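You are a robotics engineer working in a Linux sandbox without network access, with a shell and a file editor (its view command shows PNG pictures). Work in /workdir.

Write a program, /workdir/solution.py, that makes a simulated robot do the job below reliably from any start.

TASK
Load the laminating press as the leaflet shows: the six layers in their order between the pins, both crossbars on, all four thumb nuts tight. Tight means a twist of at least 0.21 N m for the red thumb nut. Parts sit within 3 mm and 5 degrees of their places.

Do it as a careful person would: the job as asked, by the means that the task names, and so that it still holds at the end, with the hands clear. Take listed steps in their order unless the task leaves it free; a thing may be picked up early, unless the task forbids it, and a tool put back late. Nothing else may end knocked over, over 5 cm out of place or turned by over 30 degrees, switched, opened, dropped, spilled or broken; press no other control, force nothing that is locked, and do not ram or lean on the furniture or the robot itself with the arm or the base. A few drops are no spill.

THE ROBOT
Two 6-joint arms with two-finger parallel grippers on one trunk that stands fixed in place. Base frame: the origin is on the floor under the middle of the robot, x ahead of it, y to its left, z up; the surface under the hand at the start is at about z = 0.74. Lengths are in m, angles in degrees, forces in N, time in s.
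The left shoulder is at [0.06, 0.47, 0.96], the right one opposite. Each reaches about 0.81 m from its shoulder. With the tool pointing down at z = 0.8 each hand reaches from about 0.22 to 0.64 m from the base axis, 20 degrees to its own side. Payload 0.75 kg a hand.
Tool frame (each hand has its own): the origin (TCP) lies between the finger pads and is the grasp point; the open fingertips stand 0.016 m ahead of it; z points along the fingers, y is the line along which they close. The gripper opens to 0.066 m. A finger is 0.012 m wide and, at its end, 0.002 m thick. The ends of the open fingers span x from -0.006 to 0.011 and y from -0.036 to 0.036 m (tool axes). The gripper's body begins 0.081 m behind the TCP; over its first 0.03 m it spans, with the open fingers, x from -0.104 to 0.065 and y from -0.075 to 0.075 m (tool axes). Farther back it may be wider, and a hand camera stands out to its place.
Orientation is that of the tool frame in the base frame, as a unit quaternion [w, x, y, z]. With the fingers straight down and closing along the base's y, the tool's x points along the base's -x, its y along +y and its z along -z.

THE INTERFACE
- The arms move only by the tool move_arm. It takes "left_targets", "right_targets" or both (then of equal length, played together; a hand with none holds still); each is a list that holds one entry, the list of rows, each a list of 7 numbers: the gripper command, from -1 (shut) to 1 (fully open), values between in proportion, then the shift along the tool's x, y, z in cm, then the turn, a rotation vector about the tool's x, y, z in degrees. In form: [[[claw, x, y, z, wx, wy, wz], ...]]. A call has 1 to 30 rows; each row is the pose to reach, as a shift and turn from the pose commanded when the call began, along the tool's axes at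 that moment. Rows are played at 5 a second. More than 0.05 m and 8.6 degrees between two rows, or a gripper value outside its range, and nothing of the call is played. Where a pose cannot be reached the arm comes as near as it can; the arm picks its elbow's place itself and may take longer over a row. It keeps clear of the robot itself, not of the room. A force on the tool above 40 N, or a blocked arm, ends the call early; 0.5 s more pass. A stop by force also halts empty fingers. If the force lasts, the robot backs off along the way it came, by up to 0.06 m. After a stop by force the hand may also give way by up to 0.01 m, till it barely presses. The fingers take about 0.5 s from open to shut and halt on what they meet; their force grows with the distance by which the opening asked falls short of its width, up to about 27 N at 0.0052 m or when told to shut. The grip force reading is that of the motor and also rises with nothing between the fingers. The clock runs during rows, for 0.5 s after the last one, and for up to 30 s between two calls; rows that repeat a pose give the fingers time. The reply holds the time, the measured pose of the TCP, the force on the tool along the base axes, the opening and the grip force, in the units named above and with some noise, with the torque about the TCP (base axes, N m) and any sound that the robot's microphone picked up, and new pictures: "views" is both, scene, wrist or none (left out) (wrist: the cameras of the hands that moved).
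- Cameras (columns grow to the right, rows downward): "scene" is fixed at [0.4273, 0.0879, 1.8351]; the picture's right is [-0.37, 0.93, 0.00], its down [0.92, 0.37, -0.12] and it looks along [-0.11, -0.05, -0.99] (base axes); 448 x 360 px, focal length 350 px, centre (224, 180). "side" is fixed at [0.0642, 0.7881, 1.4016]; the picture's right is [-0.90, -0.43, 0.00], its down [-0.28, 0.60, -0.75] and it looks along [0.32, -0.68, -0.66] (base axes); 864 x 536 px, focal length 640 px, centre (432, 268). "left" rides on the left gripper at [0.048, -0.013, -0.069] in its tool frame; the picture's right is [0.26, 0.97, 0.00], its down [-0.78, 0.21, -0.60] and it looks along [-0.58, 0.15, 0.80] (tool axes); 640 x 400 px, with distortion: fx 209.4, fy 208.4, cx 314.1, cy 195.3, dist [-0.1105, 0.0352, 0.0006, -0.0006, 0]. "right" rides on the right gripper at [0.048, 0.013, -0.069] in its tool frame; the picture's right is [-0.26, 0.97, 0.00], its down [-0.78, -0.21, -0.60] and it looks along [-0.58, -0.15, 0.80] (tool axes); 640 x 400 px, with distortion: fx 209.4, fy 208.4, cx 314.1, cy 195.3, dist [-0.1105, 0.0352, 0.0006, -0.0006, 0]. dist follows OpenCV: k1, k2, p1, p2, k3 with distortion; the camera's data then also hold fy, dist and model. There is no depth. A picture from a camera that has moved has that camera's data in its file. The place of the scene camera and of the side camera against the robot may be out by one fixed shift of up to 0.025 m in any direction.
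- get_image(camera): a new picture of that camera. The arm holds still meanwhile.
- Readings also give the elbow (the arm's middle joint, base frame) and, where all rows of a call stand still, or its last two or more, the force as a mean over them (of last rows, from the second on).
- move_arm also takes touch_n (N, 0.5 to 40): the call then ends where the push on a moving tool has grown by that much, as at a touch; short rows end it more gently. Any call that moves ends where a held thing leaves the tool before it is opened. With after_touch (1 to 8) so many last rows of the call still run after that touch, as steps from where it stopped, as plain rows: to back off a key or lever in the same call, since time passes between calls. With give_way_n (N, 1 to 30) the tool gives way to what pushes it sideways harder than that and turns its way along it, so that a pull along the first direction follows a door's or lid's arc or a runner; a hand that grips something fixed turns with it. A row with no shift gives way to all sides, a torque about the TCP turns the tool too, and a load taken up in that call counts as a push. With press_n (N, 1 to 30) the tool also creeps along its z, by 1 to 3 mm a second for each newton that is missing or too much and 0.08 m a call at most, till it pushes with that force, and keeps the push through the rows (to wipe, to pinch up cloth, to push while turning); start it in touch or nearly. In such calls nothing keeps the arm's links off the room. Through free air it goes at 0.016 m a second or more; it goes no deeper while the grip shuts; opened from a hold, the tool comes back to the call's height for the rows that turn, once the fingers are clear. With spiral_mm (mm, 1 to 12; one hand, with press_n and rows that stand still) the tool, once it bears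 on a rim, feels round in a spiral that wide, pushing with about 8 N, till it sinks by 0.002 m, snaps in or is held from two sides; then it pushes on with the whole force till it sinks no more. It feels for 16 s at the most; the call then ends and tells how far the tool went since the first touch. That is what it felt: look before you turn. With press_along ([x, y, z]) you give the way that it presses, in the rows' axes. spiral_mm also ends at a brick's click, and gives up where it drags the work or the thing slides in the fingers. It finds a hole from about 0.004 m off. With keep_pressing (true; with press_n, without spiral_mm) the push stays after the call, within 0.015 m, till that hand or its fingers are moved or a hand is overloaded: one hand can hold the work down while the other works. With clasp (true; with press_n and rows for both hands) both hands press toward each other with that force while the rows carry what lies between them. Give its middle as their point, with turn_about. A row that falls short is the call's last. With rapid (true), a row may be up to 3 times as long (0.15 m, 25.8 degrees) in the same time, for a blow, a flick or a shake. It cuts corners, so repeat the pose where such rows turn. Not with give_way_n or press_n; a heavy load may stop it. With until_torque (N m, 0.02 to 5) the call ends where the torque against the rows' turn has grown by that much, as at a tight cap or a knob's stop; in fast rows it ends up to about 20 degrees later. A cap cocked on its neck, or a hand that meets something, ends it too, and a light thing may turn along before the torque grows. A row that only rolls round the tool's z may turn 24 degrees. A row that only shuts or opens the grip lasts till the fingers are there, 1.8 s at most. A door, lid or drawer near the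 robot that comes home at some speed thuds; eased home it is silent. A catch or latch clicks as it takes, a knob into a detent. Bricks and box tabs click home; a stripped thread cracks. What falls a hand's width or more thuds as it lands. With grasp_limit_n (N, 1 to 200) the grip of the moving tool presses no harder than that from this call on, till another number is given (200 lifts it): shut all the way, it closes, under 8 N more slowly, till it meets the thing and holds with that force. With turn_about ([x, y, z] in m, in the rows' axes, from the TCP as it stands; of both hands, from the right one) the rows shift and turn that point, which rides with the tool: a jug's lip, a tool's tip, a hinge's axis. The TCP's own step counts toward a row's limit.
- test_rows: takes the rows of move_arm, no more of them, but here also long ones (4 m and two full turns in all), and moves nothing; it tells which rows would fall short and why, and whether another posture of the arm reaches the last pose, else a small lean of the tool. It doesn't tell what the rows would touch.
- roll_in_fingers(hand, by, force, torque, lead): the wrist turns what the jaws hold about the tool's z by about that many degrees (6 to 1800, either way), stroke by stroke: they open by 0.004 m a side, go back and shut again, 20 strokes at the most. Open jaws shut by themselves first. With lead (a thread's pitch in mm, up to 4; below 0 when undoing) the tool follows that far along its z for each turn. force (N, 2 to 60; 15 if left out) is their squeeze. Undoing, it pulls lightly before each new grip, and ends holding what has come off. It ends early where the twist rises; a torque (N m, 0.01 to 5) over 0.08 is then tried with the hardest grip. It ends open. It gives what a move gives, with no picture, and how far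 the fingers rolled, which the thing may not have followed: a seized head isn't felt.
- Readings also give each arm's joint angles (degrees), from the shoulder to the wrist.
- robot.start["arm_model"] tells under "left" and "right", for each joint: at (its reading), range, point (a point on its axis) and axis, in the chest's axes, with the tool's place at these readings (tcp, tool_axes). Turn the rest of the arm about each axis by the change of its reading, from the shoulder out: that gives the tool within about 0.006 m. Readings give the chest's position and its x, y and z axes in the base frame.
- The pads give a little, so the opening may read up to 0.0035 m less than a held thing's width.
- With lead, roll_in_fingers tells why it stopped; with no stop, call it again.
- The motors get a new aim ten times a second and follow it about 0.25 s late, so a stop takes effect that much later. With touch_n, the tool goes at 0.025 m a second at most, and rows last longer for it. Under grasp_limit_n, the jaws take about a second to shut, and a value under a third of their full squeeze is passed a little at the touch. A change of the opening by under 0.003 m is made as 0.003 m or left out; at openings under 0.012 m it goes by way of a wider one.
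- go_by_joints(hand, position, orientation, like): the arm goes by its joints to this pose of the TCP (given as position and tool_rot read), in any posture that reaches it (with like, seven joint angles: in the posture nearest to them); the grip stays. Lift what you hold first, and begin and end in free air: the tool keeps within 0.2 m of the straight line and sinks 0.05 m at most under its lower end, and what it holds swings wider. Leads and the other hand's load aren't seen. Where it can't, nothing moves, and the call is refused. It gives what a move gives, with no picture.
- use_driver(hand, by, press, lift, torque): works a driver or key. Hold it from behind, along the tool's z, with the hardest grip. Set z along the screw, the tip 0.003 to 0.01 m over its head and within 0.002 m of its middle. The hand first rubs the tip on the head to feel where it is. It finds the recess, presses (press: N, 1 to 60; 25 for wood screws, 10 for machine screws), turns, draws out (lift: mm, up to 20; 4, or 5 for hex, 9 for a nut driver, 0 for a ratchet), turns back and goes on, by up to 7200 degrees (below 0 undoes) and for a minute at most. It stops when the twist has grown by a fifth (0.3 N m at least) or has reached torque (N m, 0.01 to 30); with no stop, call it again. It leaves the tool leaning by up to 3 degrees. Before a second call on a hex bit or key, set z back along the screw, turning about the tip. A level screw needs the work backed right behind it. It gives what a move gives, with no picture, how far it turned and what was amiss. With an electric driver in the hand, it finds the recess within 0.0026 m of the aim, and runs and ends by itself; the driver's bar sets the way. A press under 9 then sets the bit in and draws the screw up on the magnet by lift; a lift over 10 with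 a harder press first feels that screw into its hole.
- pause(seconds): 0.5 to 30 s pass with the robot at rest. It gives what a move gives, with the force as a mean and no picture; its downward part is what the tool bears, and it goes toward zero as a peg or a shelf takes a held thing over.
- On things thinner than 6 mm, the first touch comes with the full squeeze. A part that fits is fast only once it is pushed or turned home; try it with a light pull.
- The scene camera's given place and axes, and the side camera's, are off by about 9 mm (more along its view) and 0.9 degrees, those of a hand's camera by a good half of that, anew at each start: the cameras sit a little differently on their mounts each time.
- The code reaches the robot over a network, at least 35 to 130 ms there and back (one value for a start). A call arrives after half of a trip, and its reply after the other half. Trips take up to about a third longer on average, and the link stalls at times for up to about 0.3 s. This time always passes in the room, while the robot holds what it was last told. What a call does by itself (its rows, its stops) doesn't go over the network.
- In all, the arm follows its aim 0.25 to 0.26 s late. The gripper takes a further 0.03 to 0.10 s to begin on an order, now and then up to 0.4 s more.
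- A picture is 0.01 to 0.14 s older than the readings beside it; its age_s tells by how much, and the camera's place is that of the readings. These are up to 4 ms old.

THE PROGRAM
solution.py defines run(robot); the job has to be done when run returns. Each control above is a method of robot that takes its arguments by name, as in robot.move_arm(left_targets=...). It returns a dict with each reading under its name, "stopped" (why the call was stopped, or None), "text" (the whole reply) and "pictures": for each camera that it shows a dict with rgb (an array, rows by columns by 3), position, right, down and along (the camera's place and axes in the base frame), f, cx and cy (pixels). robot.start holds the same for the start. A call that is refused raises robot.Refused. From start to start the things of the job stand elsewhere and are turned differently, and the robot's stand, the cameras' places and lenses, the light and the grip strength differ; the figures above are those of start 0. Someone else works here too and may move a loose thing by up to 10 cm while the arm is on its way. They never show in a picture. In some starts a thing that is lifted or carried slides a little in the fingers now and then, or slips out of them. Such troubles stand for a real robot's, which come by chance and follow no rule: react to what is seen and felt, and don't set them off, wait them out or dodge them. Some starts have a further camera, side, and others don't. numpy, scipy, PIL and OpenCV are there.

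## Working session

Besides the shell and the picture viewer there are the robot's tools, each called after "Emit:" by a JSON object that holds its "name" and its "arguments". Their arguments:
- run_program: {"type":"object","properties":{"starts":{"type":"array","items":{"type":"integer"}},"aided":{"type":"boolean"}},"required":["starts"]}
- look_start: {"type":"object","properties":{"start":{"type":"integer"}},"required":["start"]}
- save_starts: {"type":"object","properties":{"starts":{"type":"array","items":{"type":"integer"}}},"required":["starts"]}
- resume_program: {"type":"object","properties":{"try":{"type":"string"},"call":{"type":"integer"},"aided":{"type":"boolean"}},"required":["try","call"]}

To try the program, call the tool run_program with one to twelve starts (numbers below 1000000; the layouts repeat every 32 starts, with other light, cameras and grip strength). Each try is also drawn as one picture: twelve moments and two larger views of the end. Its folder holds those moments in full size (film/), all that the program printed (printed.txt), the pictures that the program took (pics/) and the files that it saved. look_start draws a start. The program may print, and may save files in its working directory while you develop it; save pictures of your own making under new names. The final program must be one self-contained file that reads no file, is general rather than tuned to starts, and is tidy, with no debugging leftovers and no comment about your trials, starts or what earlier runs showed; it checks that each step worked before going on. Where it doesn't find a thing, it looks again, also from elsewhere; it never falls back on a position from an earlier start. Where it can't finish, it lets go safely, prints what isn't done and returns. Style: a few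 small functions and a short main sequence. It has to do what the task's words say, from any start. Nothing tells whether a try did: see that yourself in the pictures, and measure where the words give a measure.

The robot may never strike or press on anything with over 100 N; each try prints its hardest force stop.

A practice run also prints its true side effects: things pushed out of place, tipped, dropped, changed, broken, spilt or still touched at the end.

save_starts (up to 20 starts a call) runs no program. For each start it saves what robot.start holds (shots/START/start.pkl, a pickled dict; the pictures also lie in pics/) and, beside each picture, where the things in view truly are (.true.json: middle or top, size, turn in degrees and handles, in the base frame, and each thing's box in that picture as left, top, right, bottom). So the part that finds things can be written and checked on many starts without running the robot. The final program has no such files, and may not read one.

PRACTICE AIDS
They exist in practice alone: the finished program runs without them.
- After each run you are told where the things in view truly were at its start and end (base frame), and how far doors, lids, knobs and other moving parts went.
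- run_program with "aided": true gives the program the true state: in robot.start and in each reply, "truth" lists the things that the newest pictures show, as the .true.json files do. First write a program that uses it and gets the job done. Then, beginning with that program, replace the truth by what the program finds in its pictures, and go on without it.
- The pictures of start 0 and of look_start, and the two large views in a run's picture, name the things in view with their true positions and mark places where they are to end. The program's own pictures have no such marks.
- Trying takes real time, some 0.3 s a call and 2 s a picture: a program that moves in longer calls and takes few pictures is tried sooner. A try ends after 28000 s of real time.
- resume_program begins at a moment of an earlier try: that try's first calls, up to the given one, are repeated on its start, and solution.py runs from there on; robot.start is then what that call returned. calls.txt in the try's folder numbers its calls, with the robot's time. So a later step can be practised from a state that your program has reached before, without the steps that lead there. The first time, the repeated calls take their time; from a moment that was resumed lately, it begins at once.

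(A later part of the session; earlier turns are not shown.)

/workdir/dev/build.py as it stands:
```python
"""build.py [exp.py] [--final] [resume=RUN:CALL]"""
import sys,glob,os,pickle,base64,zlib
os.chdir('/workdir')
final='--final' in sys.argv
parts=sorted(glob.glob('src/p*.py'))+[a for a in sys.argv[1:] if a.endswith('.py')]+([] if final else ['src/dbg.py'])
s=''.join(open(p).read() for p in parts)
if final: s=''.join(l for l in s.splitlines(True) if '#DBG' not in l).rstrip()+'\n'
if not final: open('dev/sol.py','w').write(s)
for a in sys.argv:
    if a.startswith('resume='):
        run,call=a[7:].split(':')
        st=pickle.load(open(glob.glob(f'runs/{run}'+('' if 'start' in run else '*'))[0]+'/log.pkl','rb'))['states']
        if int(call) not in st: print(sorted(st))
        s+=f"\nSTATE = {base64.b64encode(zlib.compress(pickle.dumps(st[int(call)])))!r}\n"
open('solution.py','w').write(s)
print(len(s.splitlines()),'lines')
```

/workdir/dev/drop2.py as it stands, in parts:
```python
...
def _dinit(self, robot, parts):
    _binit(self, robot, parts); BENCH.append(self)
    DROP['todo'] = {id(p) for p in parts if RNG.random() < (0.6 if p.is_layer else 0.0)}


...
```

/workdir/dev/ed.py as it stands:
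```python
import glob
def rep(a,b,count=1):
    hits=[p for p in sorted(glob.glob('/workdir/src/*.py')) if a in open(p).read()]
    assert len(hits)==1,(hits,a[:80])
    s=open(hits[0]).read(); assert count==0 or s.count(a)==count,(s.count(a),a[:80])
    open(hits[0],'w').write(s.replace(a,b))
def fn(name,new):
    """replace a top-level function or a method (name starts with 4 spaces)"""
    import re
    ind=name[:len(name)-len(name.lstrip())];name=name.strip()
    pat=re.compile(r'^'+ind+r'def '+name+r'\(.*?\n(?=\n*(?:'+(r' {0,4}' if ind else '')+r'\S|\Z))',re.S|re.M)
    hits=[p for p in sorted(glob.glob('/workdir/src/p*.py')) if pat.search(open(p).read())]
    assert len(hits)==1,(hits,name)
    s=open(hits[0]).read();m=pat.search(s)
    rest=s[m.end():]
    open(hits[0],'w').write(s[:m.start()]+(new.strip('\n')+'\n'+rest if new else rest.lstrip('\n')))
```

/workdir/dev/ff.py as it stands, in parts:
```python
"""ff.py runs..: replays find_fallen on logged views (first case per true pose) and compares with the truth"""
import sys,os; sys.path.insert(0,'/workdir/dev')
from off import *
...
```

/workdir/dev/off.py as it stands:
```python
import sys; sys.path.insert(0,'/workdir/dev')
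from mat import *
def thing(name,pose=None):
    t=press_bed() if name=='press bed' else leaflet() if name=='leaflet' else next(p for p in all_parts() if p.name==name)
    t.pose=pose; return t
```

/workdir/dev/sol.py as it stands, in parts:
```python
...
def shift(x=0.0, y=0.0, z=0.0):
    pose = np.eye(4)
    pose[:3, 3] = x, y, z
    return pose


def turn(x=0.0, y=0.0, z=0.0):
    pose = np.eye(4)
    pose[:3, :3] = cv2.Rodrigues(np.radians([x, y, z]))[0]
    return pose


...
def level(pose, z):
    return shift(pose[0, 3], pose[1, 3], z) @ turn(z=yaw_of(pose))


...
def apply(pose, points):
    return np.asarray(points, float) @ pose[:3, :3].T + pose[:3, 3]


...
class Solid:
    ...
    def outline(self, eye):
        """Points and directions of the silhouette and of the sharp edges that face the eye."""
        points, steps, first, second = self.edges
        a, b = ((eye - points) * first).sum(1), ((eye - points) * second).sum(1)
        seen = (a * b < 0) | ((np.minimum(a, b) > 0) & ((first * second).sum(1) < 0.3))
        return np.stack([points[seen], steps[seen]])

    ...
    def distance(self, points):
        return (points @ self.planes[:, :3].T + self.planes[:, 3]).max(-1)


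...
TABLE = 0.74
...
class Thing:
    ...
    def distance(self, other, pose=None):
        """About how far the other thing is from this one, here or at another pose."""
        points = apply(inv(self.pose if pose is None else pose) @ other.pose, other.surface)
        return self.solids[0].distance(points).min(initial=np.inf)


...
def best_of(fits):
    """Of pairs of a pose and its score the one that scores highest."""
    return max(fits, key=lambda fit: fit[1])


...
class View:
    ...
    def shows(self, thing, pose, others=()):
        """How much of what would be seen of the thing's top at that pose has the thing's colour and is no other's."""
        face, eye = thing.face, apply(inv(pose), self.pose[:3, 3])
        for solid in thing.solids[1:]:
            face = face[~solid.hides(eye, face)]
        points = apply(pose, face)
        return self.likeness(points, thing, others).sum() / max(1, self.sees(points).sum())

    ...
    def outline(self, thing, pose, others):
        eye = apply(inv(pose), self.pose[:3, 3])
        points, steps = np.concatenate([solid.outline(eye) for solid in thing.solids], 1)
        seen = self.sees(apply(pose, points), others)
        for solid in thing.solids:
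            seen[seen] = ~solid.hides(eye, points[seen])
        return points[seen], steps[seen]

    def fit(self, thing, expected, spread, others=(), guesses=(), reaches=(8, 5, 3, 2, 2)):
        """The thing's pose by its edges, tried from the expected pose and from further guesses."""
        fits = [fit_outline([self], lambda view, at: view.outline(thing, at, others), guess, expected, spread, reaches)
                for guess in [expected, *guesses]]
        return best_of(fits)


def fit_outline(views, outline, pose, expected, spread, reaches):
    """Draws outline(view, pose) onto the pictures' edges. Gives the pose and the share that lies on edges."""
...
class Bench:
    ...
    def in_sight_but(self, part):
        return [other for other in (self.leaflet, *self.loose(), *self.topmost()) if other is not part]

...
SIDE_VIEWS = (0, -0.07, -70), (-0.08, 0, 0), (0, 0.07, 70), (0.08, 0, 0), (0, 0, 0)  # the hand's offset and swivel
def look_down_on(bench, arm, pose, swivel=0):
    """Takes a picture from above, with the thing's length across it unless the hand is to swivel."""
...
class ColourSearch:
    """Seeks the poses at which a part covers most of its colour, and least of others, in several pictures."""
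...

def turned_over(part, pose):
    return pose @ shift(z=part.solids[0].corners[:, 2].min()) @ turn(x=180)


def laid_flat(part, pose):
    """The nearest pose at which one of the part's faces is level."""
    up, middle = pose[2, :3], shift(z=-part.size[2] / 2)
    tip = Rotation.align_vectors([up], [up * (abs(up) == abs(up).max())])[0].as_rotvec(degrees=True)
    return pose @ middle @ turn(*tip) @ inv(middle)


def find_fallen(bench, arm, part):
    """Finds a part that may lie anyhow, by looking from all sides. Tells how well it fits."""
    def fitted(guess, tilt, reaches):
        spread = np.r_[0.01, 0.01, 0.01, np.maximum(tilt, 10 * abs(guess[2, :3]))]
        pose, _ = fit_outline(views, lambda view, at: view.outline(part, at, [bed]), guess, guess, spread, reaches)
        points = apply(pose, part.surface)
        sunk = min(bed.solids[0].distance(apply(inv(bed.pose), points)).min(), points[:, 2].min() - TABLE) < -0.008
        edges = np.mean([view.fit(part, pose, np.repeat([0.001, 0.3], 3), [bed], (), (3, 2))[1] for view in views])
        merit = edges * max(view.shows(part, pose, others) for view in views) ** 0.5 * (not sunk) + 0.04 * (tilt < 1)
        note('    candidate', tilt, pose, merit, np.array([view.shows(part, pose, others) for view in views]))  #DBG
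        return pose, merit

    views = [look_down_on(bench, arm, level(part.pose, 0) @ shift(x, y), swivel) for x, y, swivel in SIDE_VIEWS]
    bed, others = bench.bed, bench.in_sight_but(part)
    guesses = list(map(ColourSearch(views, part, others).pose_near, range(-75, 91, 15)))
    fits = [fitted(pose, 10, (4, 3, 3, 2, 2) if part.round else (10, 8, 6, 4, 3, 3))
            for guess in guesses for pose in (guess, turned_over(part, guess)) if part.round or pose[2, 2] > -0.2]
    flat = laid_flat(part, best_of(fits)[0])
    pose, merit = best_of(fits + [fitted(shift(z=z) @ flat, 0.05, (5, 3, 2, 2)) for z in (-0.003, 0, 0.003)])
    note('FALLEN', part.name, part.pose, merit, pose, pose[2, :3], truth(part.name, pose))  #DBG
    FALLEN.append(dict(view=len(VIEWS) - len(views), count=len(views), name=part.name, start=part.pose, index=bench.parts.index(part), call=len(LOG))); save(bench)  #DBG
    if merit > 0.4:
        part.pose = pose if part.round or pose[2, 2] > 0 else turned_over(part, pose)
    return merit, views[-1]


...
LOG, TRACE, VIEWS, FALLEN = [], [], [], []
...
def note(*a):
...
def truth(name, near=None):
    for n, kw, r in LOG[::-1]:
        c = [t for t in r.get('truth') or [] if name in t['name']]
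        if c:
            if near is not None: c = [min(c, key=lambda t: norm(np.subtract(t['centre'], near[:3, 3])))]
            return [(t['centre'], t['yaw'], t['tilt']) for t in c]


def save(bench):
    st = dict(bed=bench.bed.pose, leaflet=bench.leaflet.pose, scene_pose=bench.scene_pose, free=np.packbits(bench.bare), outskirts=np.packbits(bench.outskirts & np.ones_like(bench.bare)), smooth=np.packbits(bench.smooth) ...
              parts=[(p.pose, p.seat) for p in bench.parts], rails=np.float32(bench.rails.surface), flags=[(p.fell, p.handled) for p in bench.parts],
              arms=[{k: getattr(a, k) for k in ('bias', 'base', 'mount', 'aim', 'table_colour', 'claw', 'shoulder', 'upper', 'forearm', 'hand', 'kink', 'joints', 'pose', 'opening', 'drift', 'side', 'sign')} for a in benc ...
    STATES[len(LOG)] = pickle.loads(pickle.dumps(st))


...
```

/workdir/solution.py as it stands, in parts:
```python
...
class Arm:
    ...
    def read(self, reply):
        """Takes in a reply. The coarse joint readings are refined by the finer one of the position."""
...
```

```bash
cd /workdir && sed -n '/^258 v71: FALLEN/,/^283/p' runs/039_start23/trace.txt | grep -v candidate | cut -c1-210 | head -12; echo; grep -v candidate runs/039_start29/trace.txt | tail -12 | cut -c1-210; echo; grep -v -E "candidate|scene" runs/039_start5/trace.txt | sed -n '/^166 v51: SLIDE/,/^340/p' | cut -c1-190 | head -48
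```

```text
258 v71: FALLEN white laminate strip <0.3690 0.0670 0.7560 y66.0 t0.0> 0.868 <0.3705 0.0536 0.8087 y-115.0 t29.0> [-0.15 0.46 0.88] [([0.362, 0.036, 0.808], -116.0, 29)]
258 v71: PLAN white laminate strip left 0.529 0.562 0 <0.0030 0.0000 0.0100 y180.0 t0.0> None
262 v72:   near [-0.78 -0.72 0.39 0.093 -0.26 -0.0579] 0.911 [([0.362, 0.036, 0.808], -116.0, 29)]
263 v72:   at [-0.73 0.69 -0.99 -0.0201 0.0941 -0.17]
265 v72:   TEXT move_arm stopped in row 7 (left hand): the held thing left the tool; the commanded pose is now the measured one
265 v72: TROUBLE the left arm was stopped on its way
272 v73: scene bed <0.3815 0.0209 0.7705 y64.7 t0.0> 0.219 0.894
272 v73: scene white laminate strip <0.6180 -0.5930 0.7560 y162.0 t0.0> 0

556 v167:   around <0.7401 -0.2504 0.7590 y12.0 t0.0> 0
556 v167: TROUBLE no cork pad is in sight
559 v168: scene bed <0.3777 0.0142 0.7711 y89.4 t0.0> 0.179 0.826
559 v168: scene cork pad <0.3630 -0.0380 0.7590 y135.0 t0.0> 0.914
570 v173: FALLEN cork pad <0.3630 -0.0380 0.7590 y135.0 t0.0> 0.701 <0.3651 -0.0366 0.7980 y135.2 t21.0> [-0.21 0.29 -0.93] [([0.351, -0.045, 0.8], -44.0, 162)]
570 v173: PLAN cork pad right 0.515 0.566 0.569 <0.0114 0.0000 0.0070 y180.0 t0.0> None
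574 v174:   near [1.55 -0.0397 -0.87 0.79 0.31 -0.0716] 0.929 [([0.351, -0.045, 0.8], -44.0, 162)]
575 v174:   at [-0.89 -0.13 0.62 0.36 -0.0618 -0.19]
579 v175:   watch [1.89 0.65 -0.35 -8.67 23.24 -1.08] 0.989 0.0496
580 v175:   TEXT move_arm stopped in row 9 (right hand): the held thing left the tool; the commanded pose is now the measured one
580 v175: TROUBLE the right arm was stopped on its way
583 v175: cpu 248

166 v51: SLIDE green backing strip <0.3591 -0.1832 0.7577 y3.5 t0.0> [-0.026 -0.015 0.]
170 v51:   pressed [3.34 -0.87 0.0485 0.47 0.67 0.11] [-2.2, -4.0, 15.1]
171 v51:   drawn [6.67 -5.61 -0.31 1.24 1.25 0.29] [8.1, 7.7, 2.9]
184 v56: FALLEN green backing strip <0.3491 -0.1905 0.7417 y-176.5 t0.0> 0.822 <0.3419 -0.1890 0.7455 y3.5 t11.1> [-0.0018 -0.19 0.98] [([0.327, -0.197, 0.741], 3.0, 0)]
184 v56: PLAN green backing strip right 0.38 0.54 None
194 v61: FALLEN green backing strip <0.3419 -0.1890 0.7455 y3.5 t11.1> 0.857 <0.3423 -0.1885 0.7426 y-176.5 t8.9> [0.0083 0.15 0.99] [([0.327, -0.197, 0.741], 3.0, 0)]
194 v61: ASIDE green backing strip right <0.5060 -0.5320 0.7420 y0.0 t0.0>
194 v61: ASIDE green backing strip left <0.5740 0.2780 0.7420 y90.0 t0.0>
194 v61: SLIDE green backing strip <0.3393 -0.1862 0.7584 y3.5 t8.9> [-0. -0.03 0.]
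198 v61:   pressed [1.79 -0.94 0.58 0.22 0.49 0.45] [-2.8, -2.2, 17.7]
199 v61:   drawn [3.88 -5.48 -0.11 1.01 0.80 -0.38] [5.8, 9.1, 3.1]
212 v66: FALLEN green backing strip <0.3423 -0.2035 0.7426 y-176.5 t8.9> 0.829 <0.3446 -0.2092 0.7470 y6.2 t11.5> [-0.0188 -0.20 0.98] [([0.329, -0.216, 0.741], 6.0, 0)]
212 v66: PLAN green backing strip right 0.368 0.54 0 <0.0030 0.0000 0.0100 y180.0 t0.0> None
217 v67:   near [-6.05 2.12 4.79 -0.91 -0.71 -0.23] 0.895 [([0.329, -0.216, 0.741], 6.0, 0)]
219 v68:   near [-1.79 0.20 -0.0689 -0.0903 -0.0438 -0.11] 0.907 [([0.329, -0.216, 0.741], 6.0, 0)]
230 v68:   at [-1.65 0.64 -2.24 -0.28 -0.28 0.26]
231 v68: TROUBLE the fingers missed the green backing strip
247 v74: FALLEN green backing strip <0.3480 -0.2030 0.7560 y6.0 t0.0> 0.891 <0.3448 -0.2083 0.7428 y-173.9 t8.4> [0.0044 0.15 0.99] [([0.329, -0.216, 0.741], 6.0, 0)]
247 v74: PLAN green backing strip right 0.369 0.54 None
257 v79: FALLEN green backing strip <0.3448 -0.2083 0.7428 y-173.9 t8.4> 0.833 <0.3445 -0.2092 0.7468 y-173.8 t11.5> [0.0169 0.20 0.98] [([0.329, -0.216, 0.741], 6.0, 0)]
257 v79: ASIDE green backing strip right <0.5000 -0.5400 0.7420 y0.0 t0.0> 0 <-0.0030 0.0000 0.0100 y-0.0 t0.0>
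262 v80:   near [5.79 -2.04 4.76 0.90 0.49 -0.33] 0.895 [([0.329, -0.216, 0.741], 6.0, 0)]
264 v81:   near [2.10 -0.32 0.0692 0.15 0.15 0.0871] 0.899 [([0.329, -0.216, 0.741], 6.0, 0)]
275 v81:   at [-1.22 1.31 -2.11 -0.40 -0.32 0.27]
276 v81: TROUBLE the fingers missed the green backing strip
292 v87: FALLEN green backing strip <0.3450 -0.2060 0.7560 y6.0 t0.0> 0.873 <0.3446 -0.2106 0.7423 y6.5 t8.0> [-0.0108 -0.14 0.99] [([0.329, -0.219, 0.741], 6.0, 0)]
292 v87: PLAN green backing strip right 0.367 0.54 None
302 v92: FALLEN green backing strip <0.3446 -0.2106 0.7423 y6.5 t8.0> 0.852 <0.3445 -0.2106 0.7424 y6.5 t8.6> [-0.0116 -0.15 0.99] [([0.329, -0.219, 0.741], 6.0, 0)]
302 v92: ASIDE green backing strip right <0.5000 -0.5400 0.7420 y0.0 t0.0>
302 v92: ASIDE green backing strip left <0.5740 0.2780 0.7420 y90.0 t0.0>
302 v92: SLIDE green backing strip <0.3474 -0.2078 0.7582 y-173.5 t8.6> [0.0212 0.0212 0.]
306 v92:   pressed [-0.52 0.0507 0.65 -0.20 -0.0156 0.089] [-4.0, -2.7, 18.7]
307 v92:   drawn [-2.11 1.27 0.42 -0.10 -0.30 0.14] [-8.0, -9.3, 12.3]
319 v97: FALLEN green backing strip <0.3551 -0.2000 0.7424 y6.5 t8.6> 0.982 <0.3673 -0.1889 0.7404 y6.6 t0.7> [-0.0043 0.0119 1.00] [([0.352, -0.196, 0.741], 6.0, 0)]
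319 v97: PLAN green backing strip right 0.399 0.54 2.07 <-0.0054 0.0000 0.0120 y180.0 t0.0> None
324 v98:   near [-1.30 1.55 1.49 -0.0015 0.0057 0.0453] 1 [([0.352, -0.196, 0.741], 6.0, 0)]
325 v98:   at [-1.34 0.69 -2.33 -0.26 -0.11 -0.0657]
329 v99:   watch [1.91 0.0257 -0.53 0.0891 -0.23 0.16] 1 0.0493
331 v100:   watch [0.46 0.0483 -0.18 -0.44 0.078 -0.0173] 0.994 0.0493
331 v100:   bed [0.17 0.20 0.12 0.39 0.0853 0.14] 0.817
333 v101:   watch [0.67 0.11 -0.0064 -1.28 -0.21 0.0603] 0.981 0.0493
333 v101:   bed [0.47 0.43 0.0864 0.16 0.0823 -0.0783] 0.764
336 v101:   entered [0.16 0.27 0.57 0.10 -0.11 -0.19]
337 v101:   wiggled [1.48 0.79 3.96 0.0159 0.47 -0.15]
338 v102:   watch [-1.91 -0.12 -0.88 0.70 8.38 -0.30] 1 0.0493
338 v102:   depth -2.52
340 v103:   watch [0.45 0.0084 -0.25 0.76 1.18 -0.0777] 0.993 0.0493
```

```bash
cd /workdir && (python3 dev/ff.py 039_start{3,5,8,10,12,16} 028_start{101,111,113,114,115} > /tmp/a.txt & python3 dev/ff.py 039_start{19,21,23,26,29,31} 028_start{120,98} 037_start324 > /tmp/b.txt; wait); cat /tmp/a.txt /tmp/b.txt | awk '/BAD/ {print; next} {n++; for(i=3;i<=NF;i++) if ($i ~ /^[01]\.[0-9]+$/) {if ($i<0.75) s=s" "$i; break}} END {print n, s}'; python3 dev/t2.py | grep FALLEN | cut -c1-160
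```

```text
039_start5 110 plywood  0.74 [ 0. -1.  3.] tilt 14 11 BAD
039_start8 60 plywood  0.91 [10. -3. -0.] tilt 90 -10 BAD
039_start26 75 black ca 0.75 [  60.  263. -139.] tilt 0 0 BAD
039_start31 25 cork pad 0.98 [-5.  0. -0.] tilt 101 11 BAD
039_start31 52 black ca 0.91 [  9.  24. -11.] tilt 0 15 BAD
039_start31 194 cork pad 0.44 [-9. 35.  4.] tilt 162 0 BAD
76  0.64
0 v3: FALLEN green backing strip <0.4000 -0.0300 0.7540 y62.0 t0.0> 0.846 <0.4168 -0.0221 0.7980 y-117.9 t90.0> [0. -1.00 0.0003] None 5.970152378082275
```

```bash
cd /workdir && cat > /tmp/e.py <<'EOF'
import sys; sys.path.insert(0,'/workdir/dev')
from ed import *
fn('turned_over','''def tumbled(part, pose, *angles):
    """The pose after a turn about the middle of the part's body."""
    middle = shift(*part.solids[0].corners.mean(0))
    return pose @ middle @ turn(*angles) @ inv(middle)
''')
fn('laid_flat','''def laid_flat(part, pose):
    """The nearest pose at which one of the part's faces is level."""
    up = pose[2, :3]
    tip, _ = Rotation.align_vectors([up], [up * (abs(up) == abs(up).max())])
    return tumbled(part, pose, *tip.as_rotvec(degrees=True))


def fit_fallen(bench, views, part, guess, flat=False):
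    """Fits a part's edges in several pictures at once. Gives the pose and its merit, a little more for a flat one."""
    bed, others = bench.bed, bench.in_sight_but(part)
    spread = np.r_[0.01, 0.01, 0.01, 0.05 + 10 * (abs(guess[2, :3]) if flat else np.ones(3))]
    reaches = (4, 3, 3, 2, 2) if flat or part.round else (10, 8, 6, 4, 3, 3)
    pose, _ = fit_outline(views, lambda view, at: view.outline(part, at, [bed]), guess, guess, spread, reaches)
    points = apply(pose, part.surface)
    if min(bed.solids[0].distance(apply(inv(bed.pose), points)).min(), points[:, 2].min() - TABLE) < -0.008:
        return pose, 0.0
    edges = np.mean([view.fit(part, pose, np.repeat([0.001, 0.3], 3), [bed], (), (3, 2))[1] for view in views])
    colour = max(view.shows(part, pose, others) for view in views)
    note('    candidate', flat, pose, edges * colour ** 0.5, colour)  #DBG
    return pose, edges * colour ** 0.5 + 0.04 * flat
''')
fn('find_fallen','''def find_fallen(bench, arm, part):
    """Finds a part that may lie anyhow, by looking from all sides. Tells how well it fits."""
    views = [look_down_on(bench, arm, level(part.pose, 0) @ shift(x, y), swivel) for x, y, swivel in SIDE_VIEWS]
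    search = ColourSearch(views, part, bench.in_sight_but(part))
    guesses = [tumbled(part, pose, flip) for pose in map(search.pose_near, range(-75, 91, 15)) for flip in (0, 180)]
    fits = [fit_fallen(bench, views, part, guess) for guess in guesses if part.round or guess[2, 2] > -0.2]
    for roll in (-24, 24, -12, 12):
        fits.append(fit_fallen(bench, views, part, tumbled(part, best_of(fits)[0], roll)))
    fits.append(fit_fallen(bench, views, part, laid_flat(part, best_of(fits)[0]), flat=True))
    pose, merit = best_of(fits)
    note('FALLEN', part.name, part.pose, merit, pose, pose[2, :3], truth(part.name, pose))  #DBG
    FALLEN.append(dict(view=len(VIEWS) - len(views), count=len(views), name=part.name, start=part.pose, index=bench.parts.index(part), call=len(LOG))); save(bench)  #DBG
    if merit > 0.4:
        part.pose = pose if part.round or pose[2, 2] > 0 else tumbled(part, pose, 180)
    return merit, views[-1]
''')
EOF
python3 /tmp/e.py && python3 dev/build.py; python3 -c "import scipy;print(scipy.__version__)"; (python3 -W error::UserWarning dev/ff.py 039_start{3,5,8,10,12,16} 028_start{101,111,113,114,115} > /tmp/a.txt & python3 dev/ff.py 039_start{19,21,23,26,29,31} 028_start{120,98} 037_start324 > /tmp/b.txt; wait); cat /tmp/a.txt /tmp/b.txt | awk '/BAD/ {print; next} {n++; for(i=3;i<=NF;i++) if ($i ~ /^[01]\.[0-9]+$/) {if ($i<0.75) s=s" "$i; break}} END {print n, s}'
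```

```text
1735 lines
1.16.1
039_start5 110 plywood  0.74 [ 0. -1.  3.] tilt 14 11 BAD
039_start8 60 plywood  0.91 [10. -3. -0.] tilt 90 -10 BAD
039_start26 75 black ca 0.74 [  60.  263. -139.] tilt 0 0 BAD
039_start31 52 black ca 0.91 [  9.  24. -11.] tilt 0 15 BAD
039_start31 194 cork pad 0.44 [-10.  37.   4.] tilt 162 -1 BAD
77  0.64
```

```bash
cd /workdir && V=1 python3 dev/ff1.py 5:110 31:194 | cut -c1-90
```

```text
5:110 plywood  0.74 [ 0. -1.  3.] tilt 14 11 8s BAD
    candidate False <0.3751 0.0426 0.8155 y106.9 t22.3> 0.725 0.81
    candidate False <0.3753 0.0428 0.8149 y106.9 t20.5> 0.723 0.804
    candidate False <0.3756 0.0431 0.8144 y107.0 t18.3> 0.737 0.797
    candidate False <0.3756 0.0431 0.8144 y107.0 t18.4> 0.733 0.797
    candidate False <0.3756 0.0431 0.8144 y107.0 t18.3> 0.736 0.797
    candidate False <0.3756 0.0432 0.8144 y-73.0 t18.2> 0.737 0.799
    candidate False <0.3756 0.0431 0.8144 y-73.0 t18.3> 0.732 0.797
    candidate False <0.3754 0.0432 0.8148 y-73.0 t19.7> 0.726 0.801
    candidate False <0.3754 0.0429 0.8148 y-73.1 t20.0> 0.719 0.802
    candidate False <0.3753 0.0433 0.8149 y-73.0 t19.9> 0.729 0.804
    candidate False <0.3747 0.0426 0.8164 y-73.1 t24.8> 0.739 0.835
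    candidate False <0.3644 0.0423 0.8299 y-73.1 t58.6> 0.462 0.817
    candidate False <0.3756 0.0431 0.8144 y-73.0 t18.2> 0.734 0.799
    candidate False <0.3752 0.0427 0.8152 y-73.1 t21.2> 0.724 0.807
    candidate False <0.3756 0.0431 0.8144 y-73.0 t18.3> 0.738 0.799
    candidate False <0.3756 0.0431 0.8144 y-73.0 t18.5> 0.733 0.797
    candidate True <0.3775 0.0452 0.8154 y-75.7 t0.0> 0.46 0.755
FALLEN plywood core <0.3750 0.0460 0.7690 y108.0 t0.0> 0.739 <0.3747 0.0426 0.8164 y-73.1 
31:194 cork pad 0.44 [-10.  37.   4.] tilt 162 -1 8s BAD
    candidate False <0.3828 0.0490 0.8114 y-72.5 t17.4> 0.431 0.738
    candidate False <0.3770 0.0772 0.8383 y-72.9 t36.9> 0.194 0.786
    candidate False <0.3811 0.0606 0.8327 y-72.6 t33.7> 0.248 0.795
    candidate False <0.3828 0.0490 0.8112 y-72.5 t17.1> 0.43 0.741
    candidate False <0.3837 0.0482 0.8140 y109.7 t13.4> 0.337 0.716
    candidate False <0.3818 0.0521 0.8114 y107.5 t16.6> 0.412 0.737
    candidate False <0.3816 0.0526 0.8115 y107.5 t16.8> 0.411 0.74
    candidate False <0.3837 0.0480 0.8137 y109.7 t14.3> 0.352 0.719
    candidate False <0.3838 0.0463 0.8116 y108.3 t14.9> 0.4 0.732
    candidate False <0.3843 0.0463 0.8140 y108.8 t15.5> 0.385 0.724
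    candidate False <0.3834 0.0471 0.8112 y107.5 t17.9> 0.438 0.746
    candidate False <0.3817 0.0527 0.8118 y-72.5 t17.9> 0.408 0.746
    candidate False <0.3823 0.0504 0.8114 y107.4 t16.3> 0.422 0.746
    candidate False <0.3830 0.0485 0.8112 y107.4 t17.4> 0.437 0.735
    candidate False <0.3824 0.0501 0.8114 y107.4 t16.7> 0.417 0.748
    candidate False <0.3828 0.0490 0.8112 y107.4 t17.2> 0.438 0.744
    candidate True <0.3819 0.0482 0.8074 y108.1 t0.0> 0.339 0.765
FALLEN cork pad <0.4395 0.1666 0.7473 y173.1 t56.2> 0.438 <0.3828 0.0490 0.8112 y107.4 t17
```

View /workdir/pics/a.png

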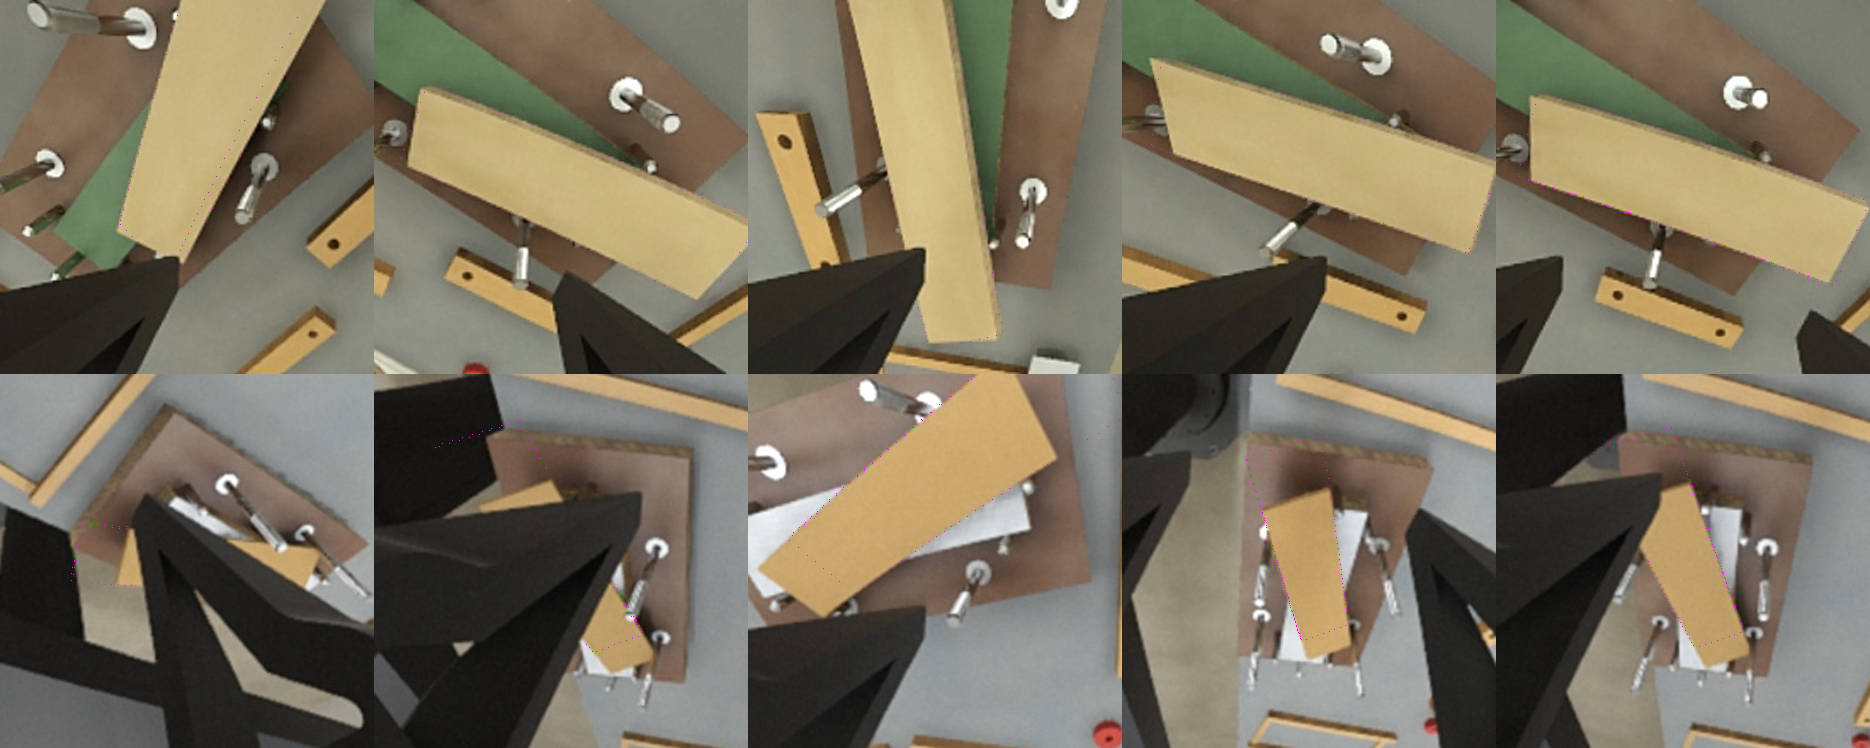

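```bash
cd /workdir; sed -i 's/0.6 if p.is_layer else 0.0/0.55 if p.is_layer else 0.4/; s/\[:6\]$/[:12]/' dev/drop2.py; python3 dev/build.py dev/drop2.py; python3 -c "import ast;ast.parse(open('solution.py').read())"; awk 'length>120 && !/#DBG/ {print FILENAME": "FNR}' src/p*.py; rm -rf runs/039_start*/pics runs/039_start*/film; df -h . | tail -1
```

```text
1792 lines
/dev/vda        252G  6.0G   76G   8% /
```

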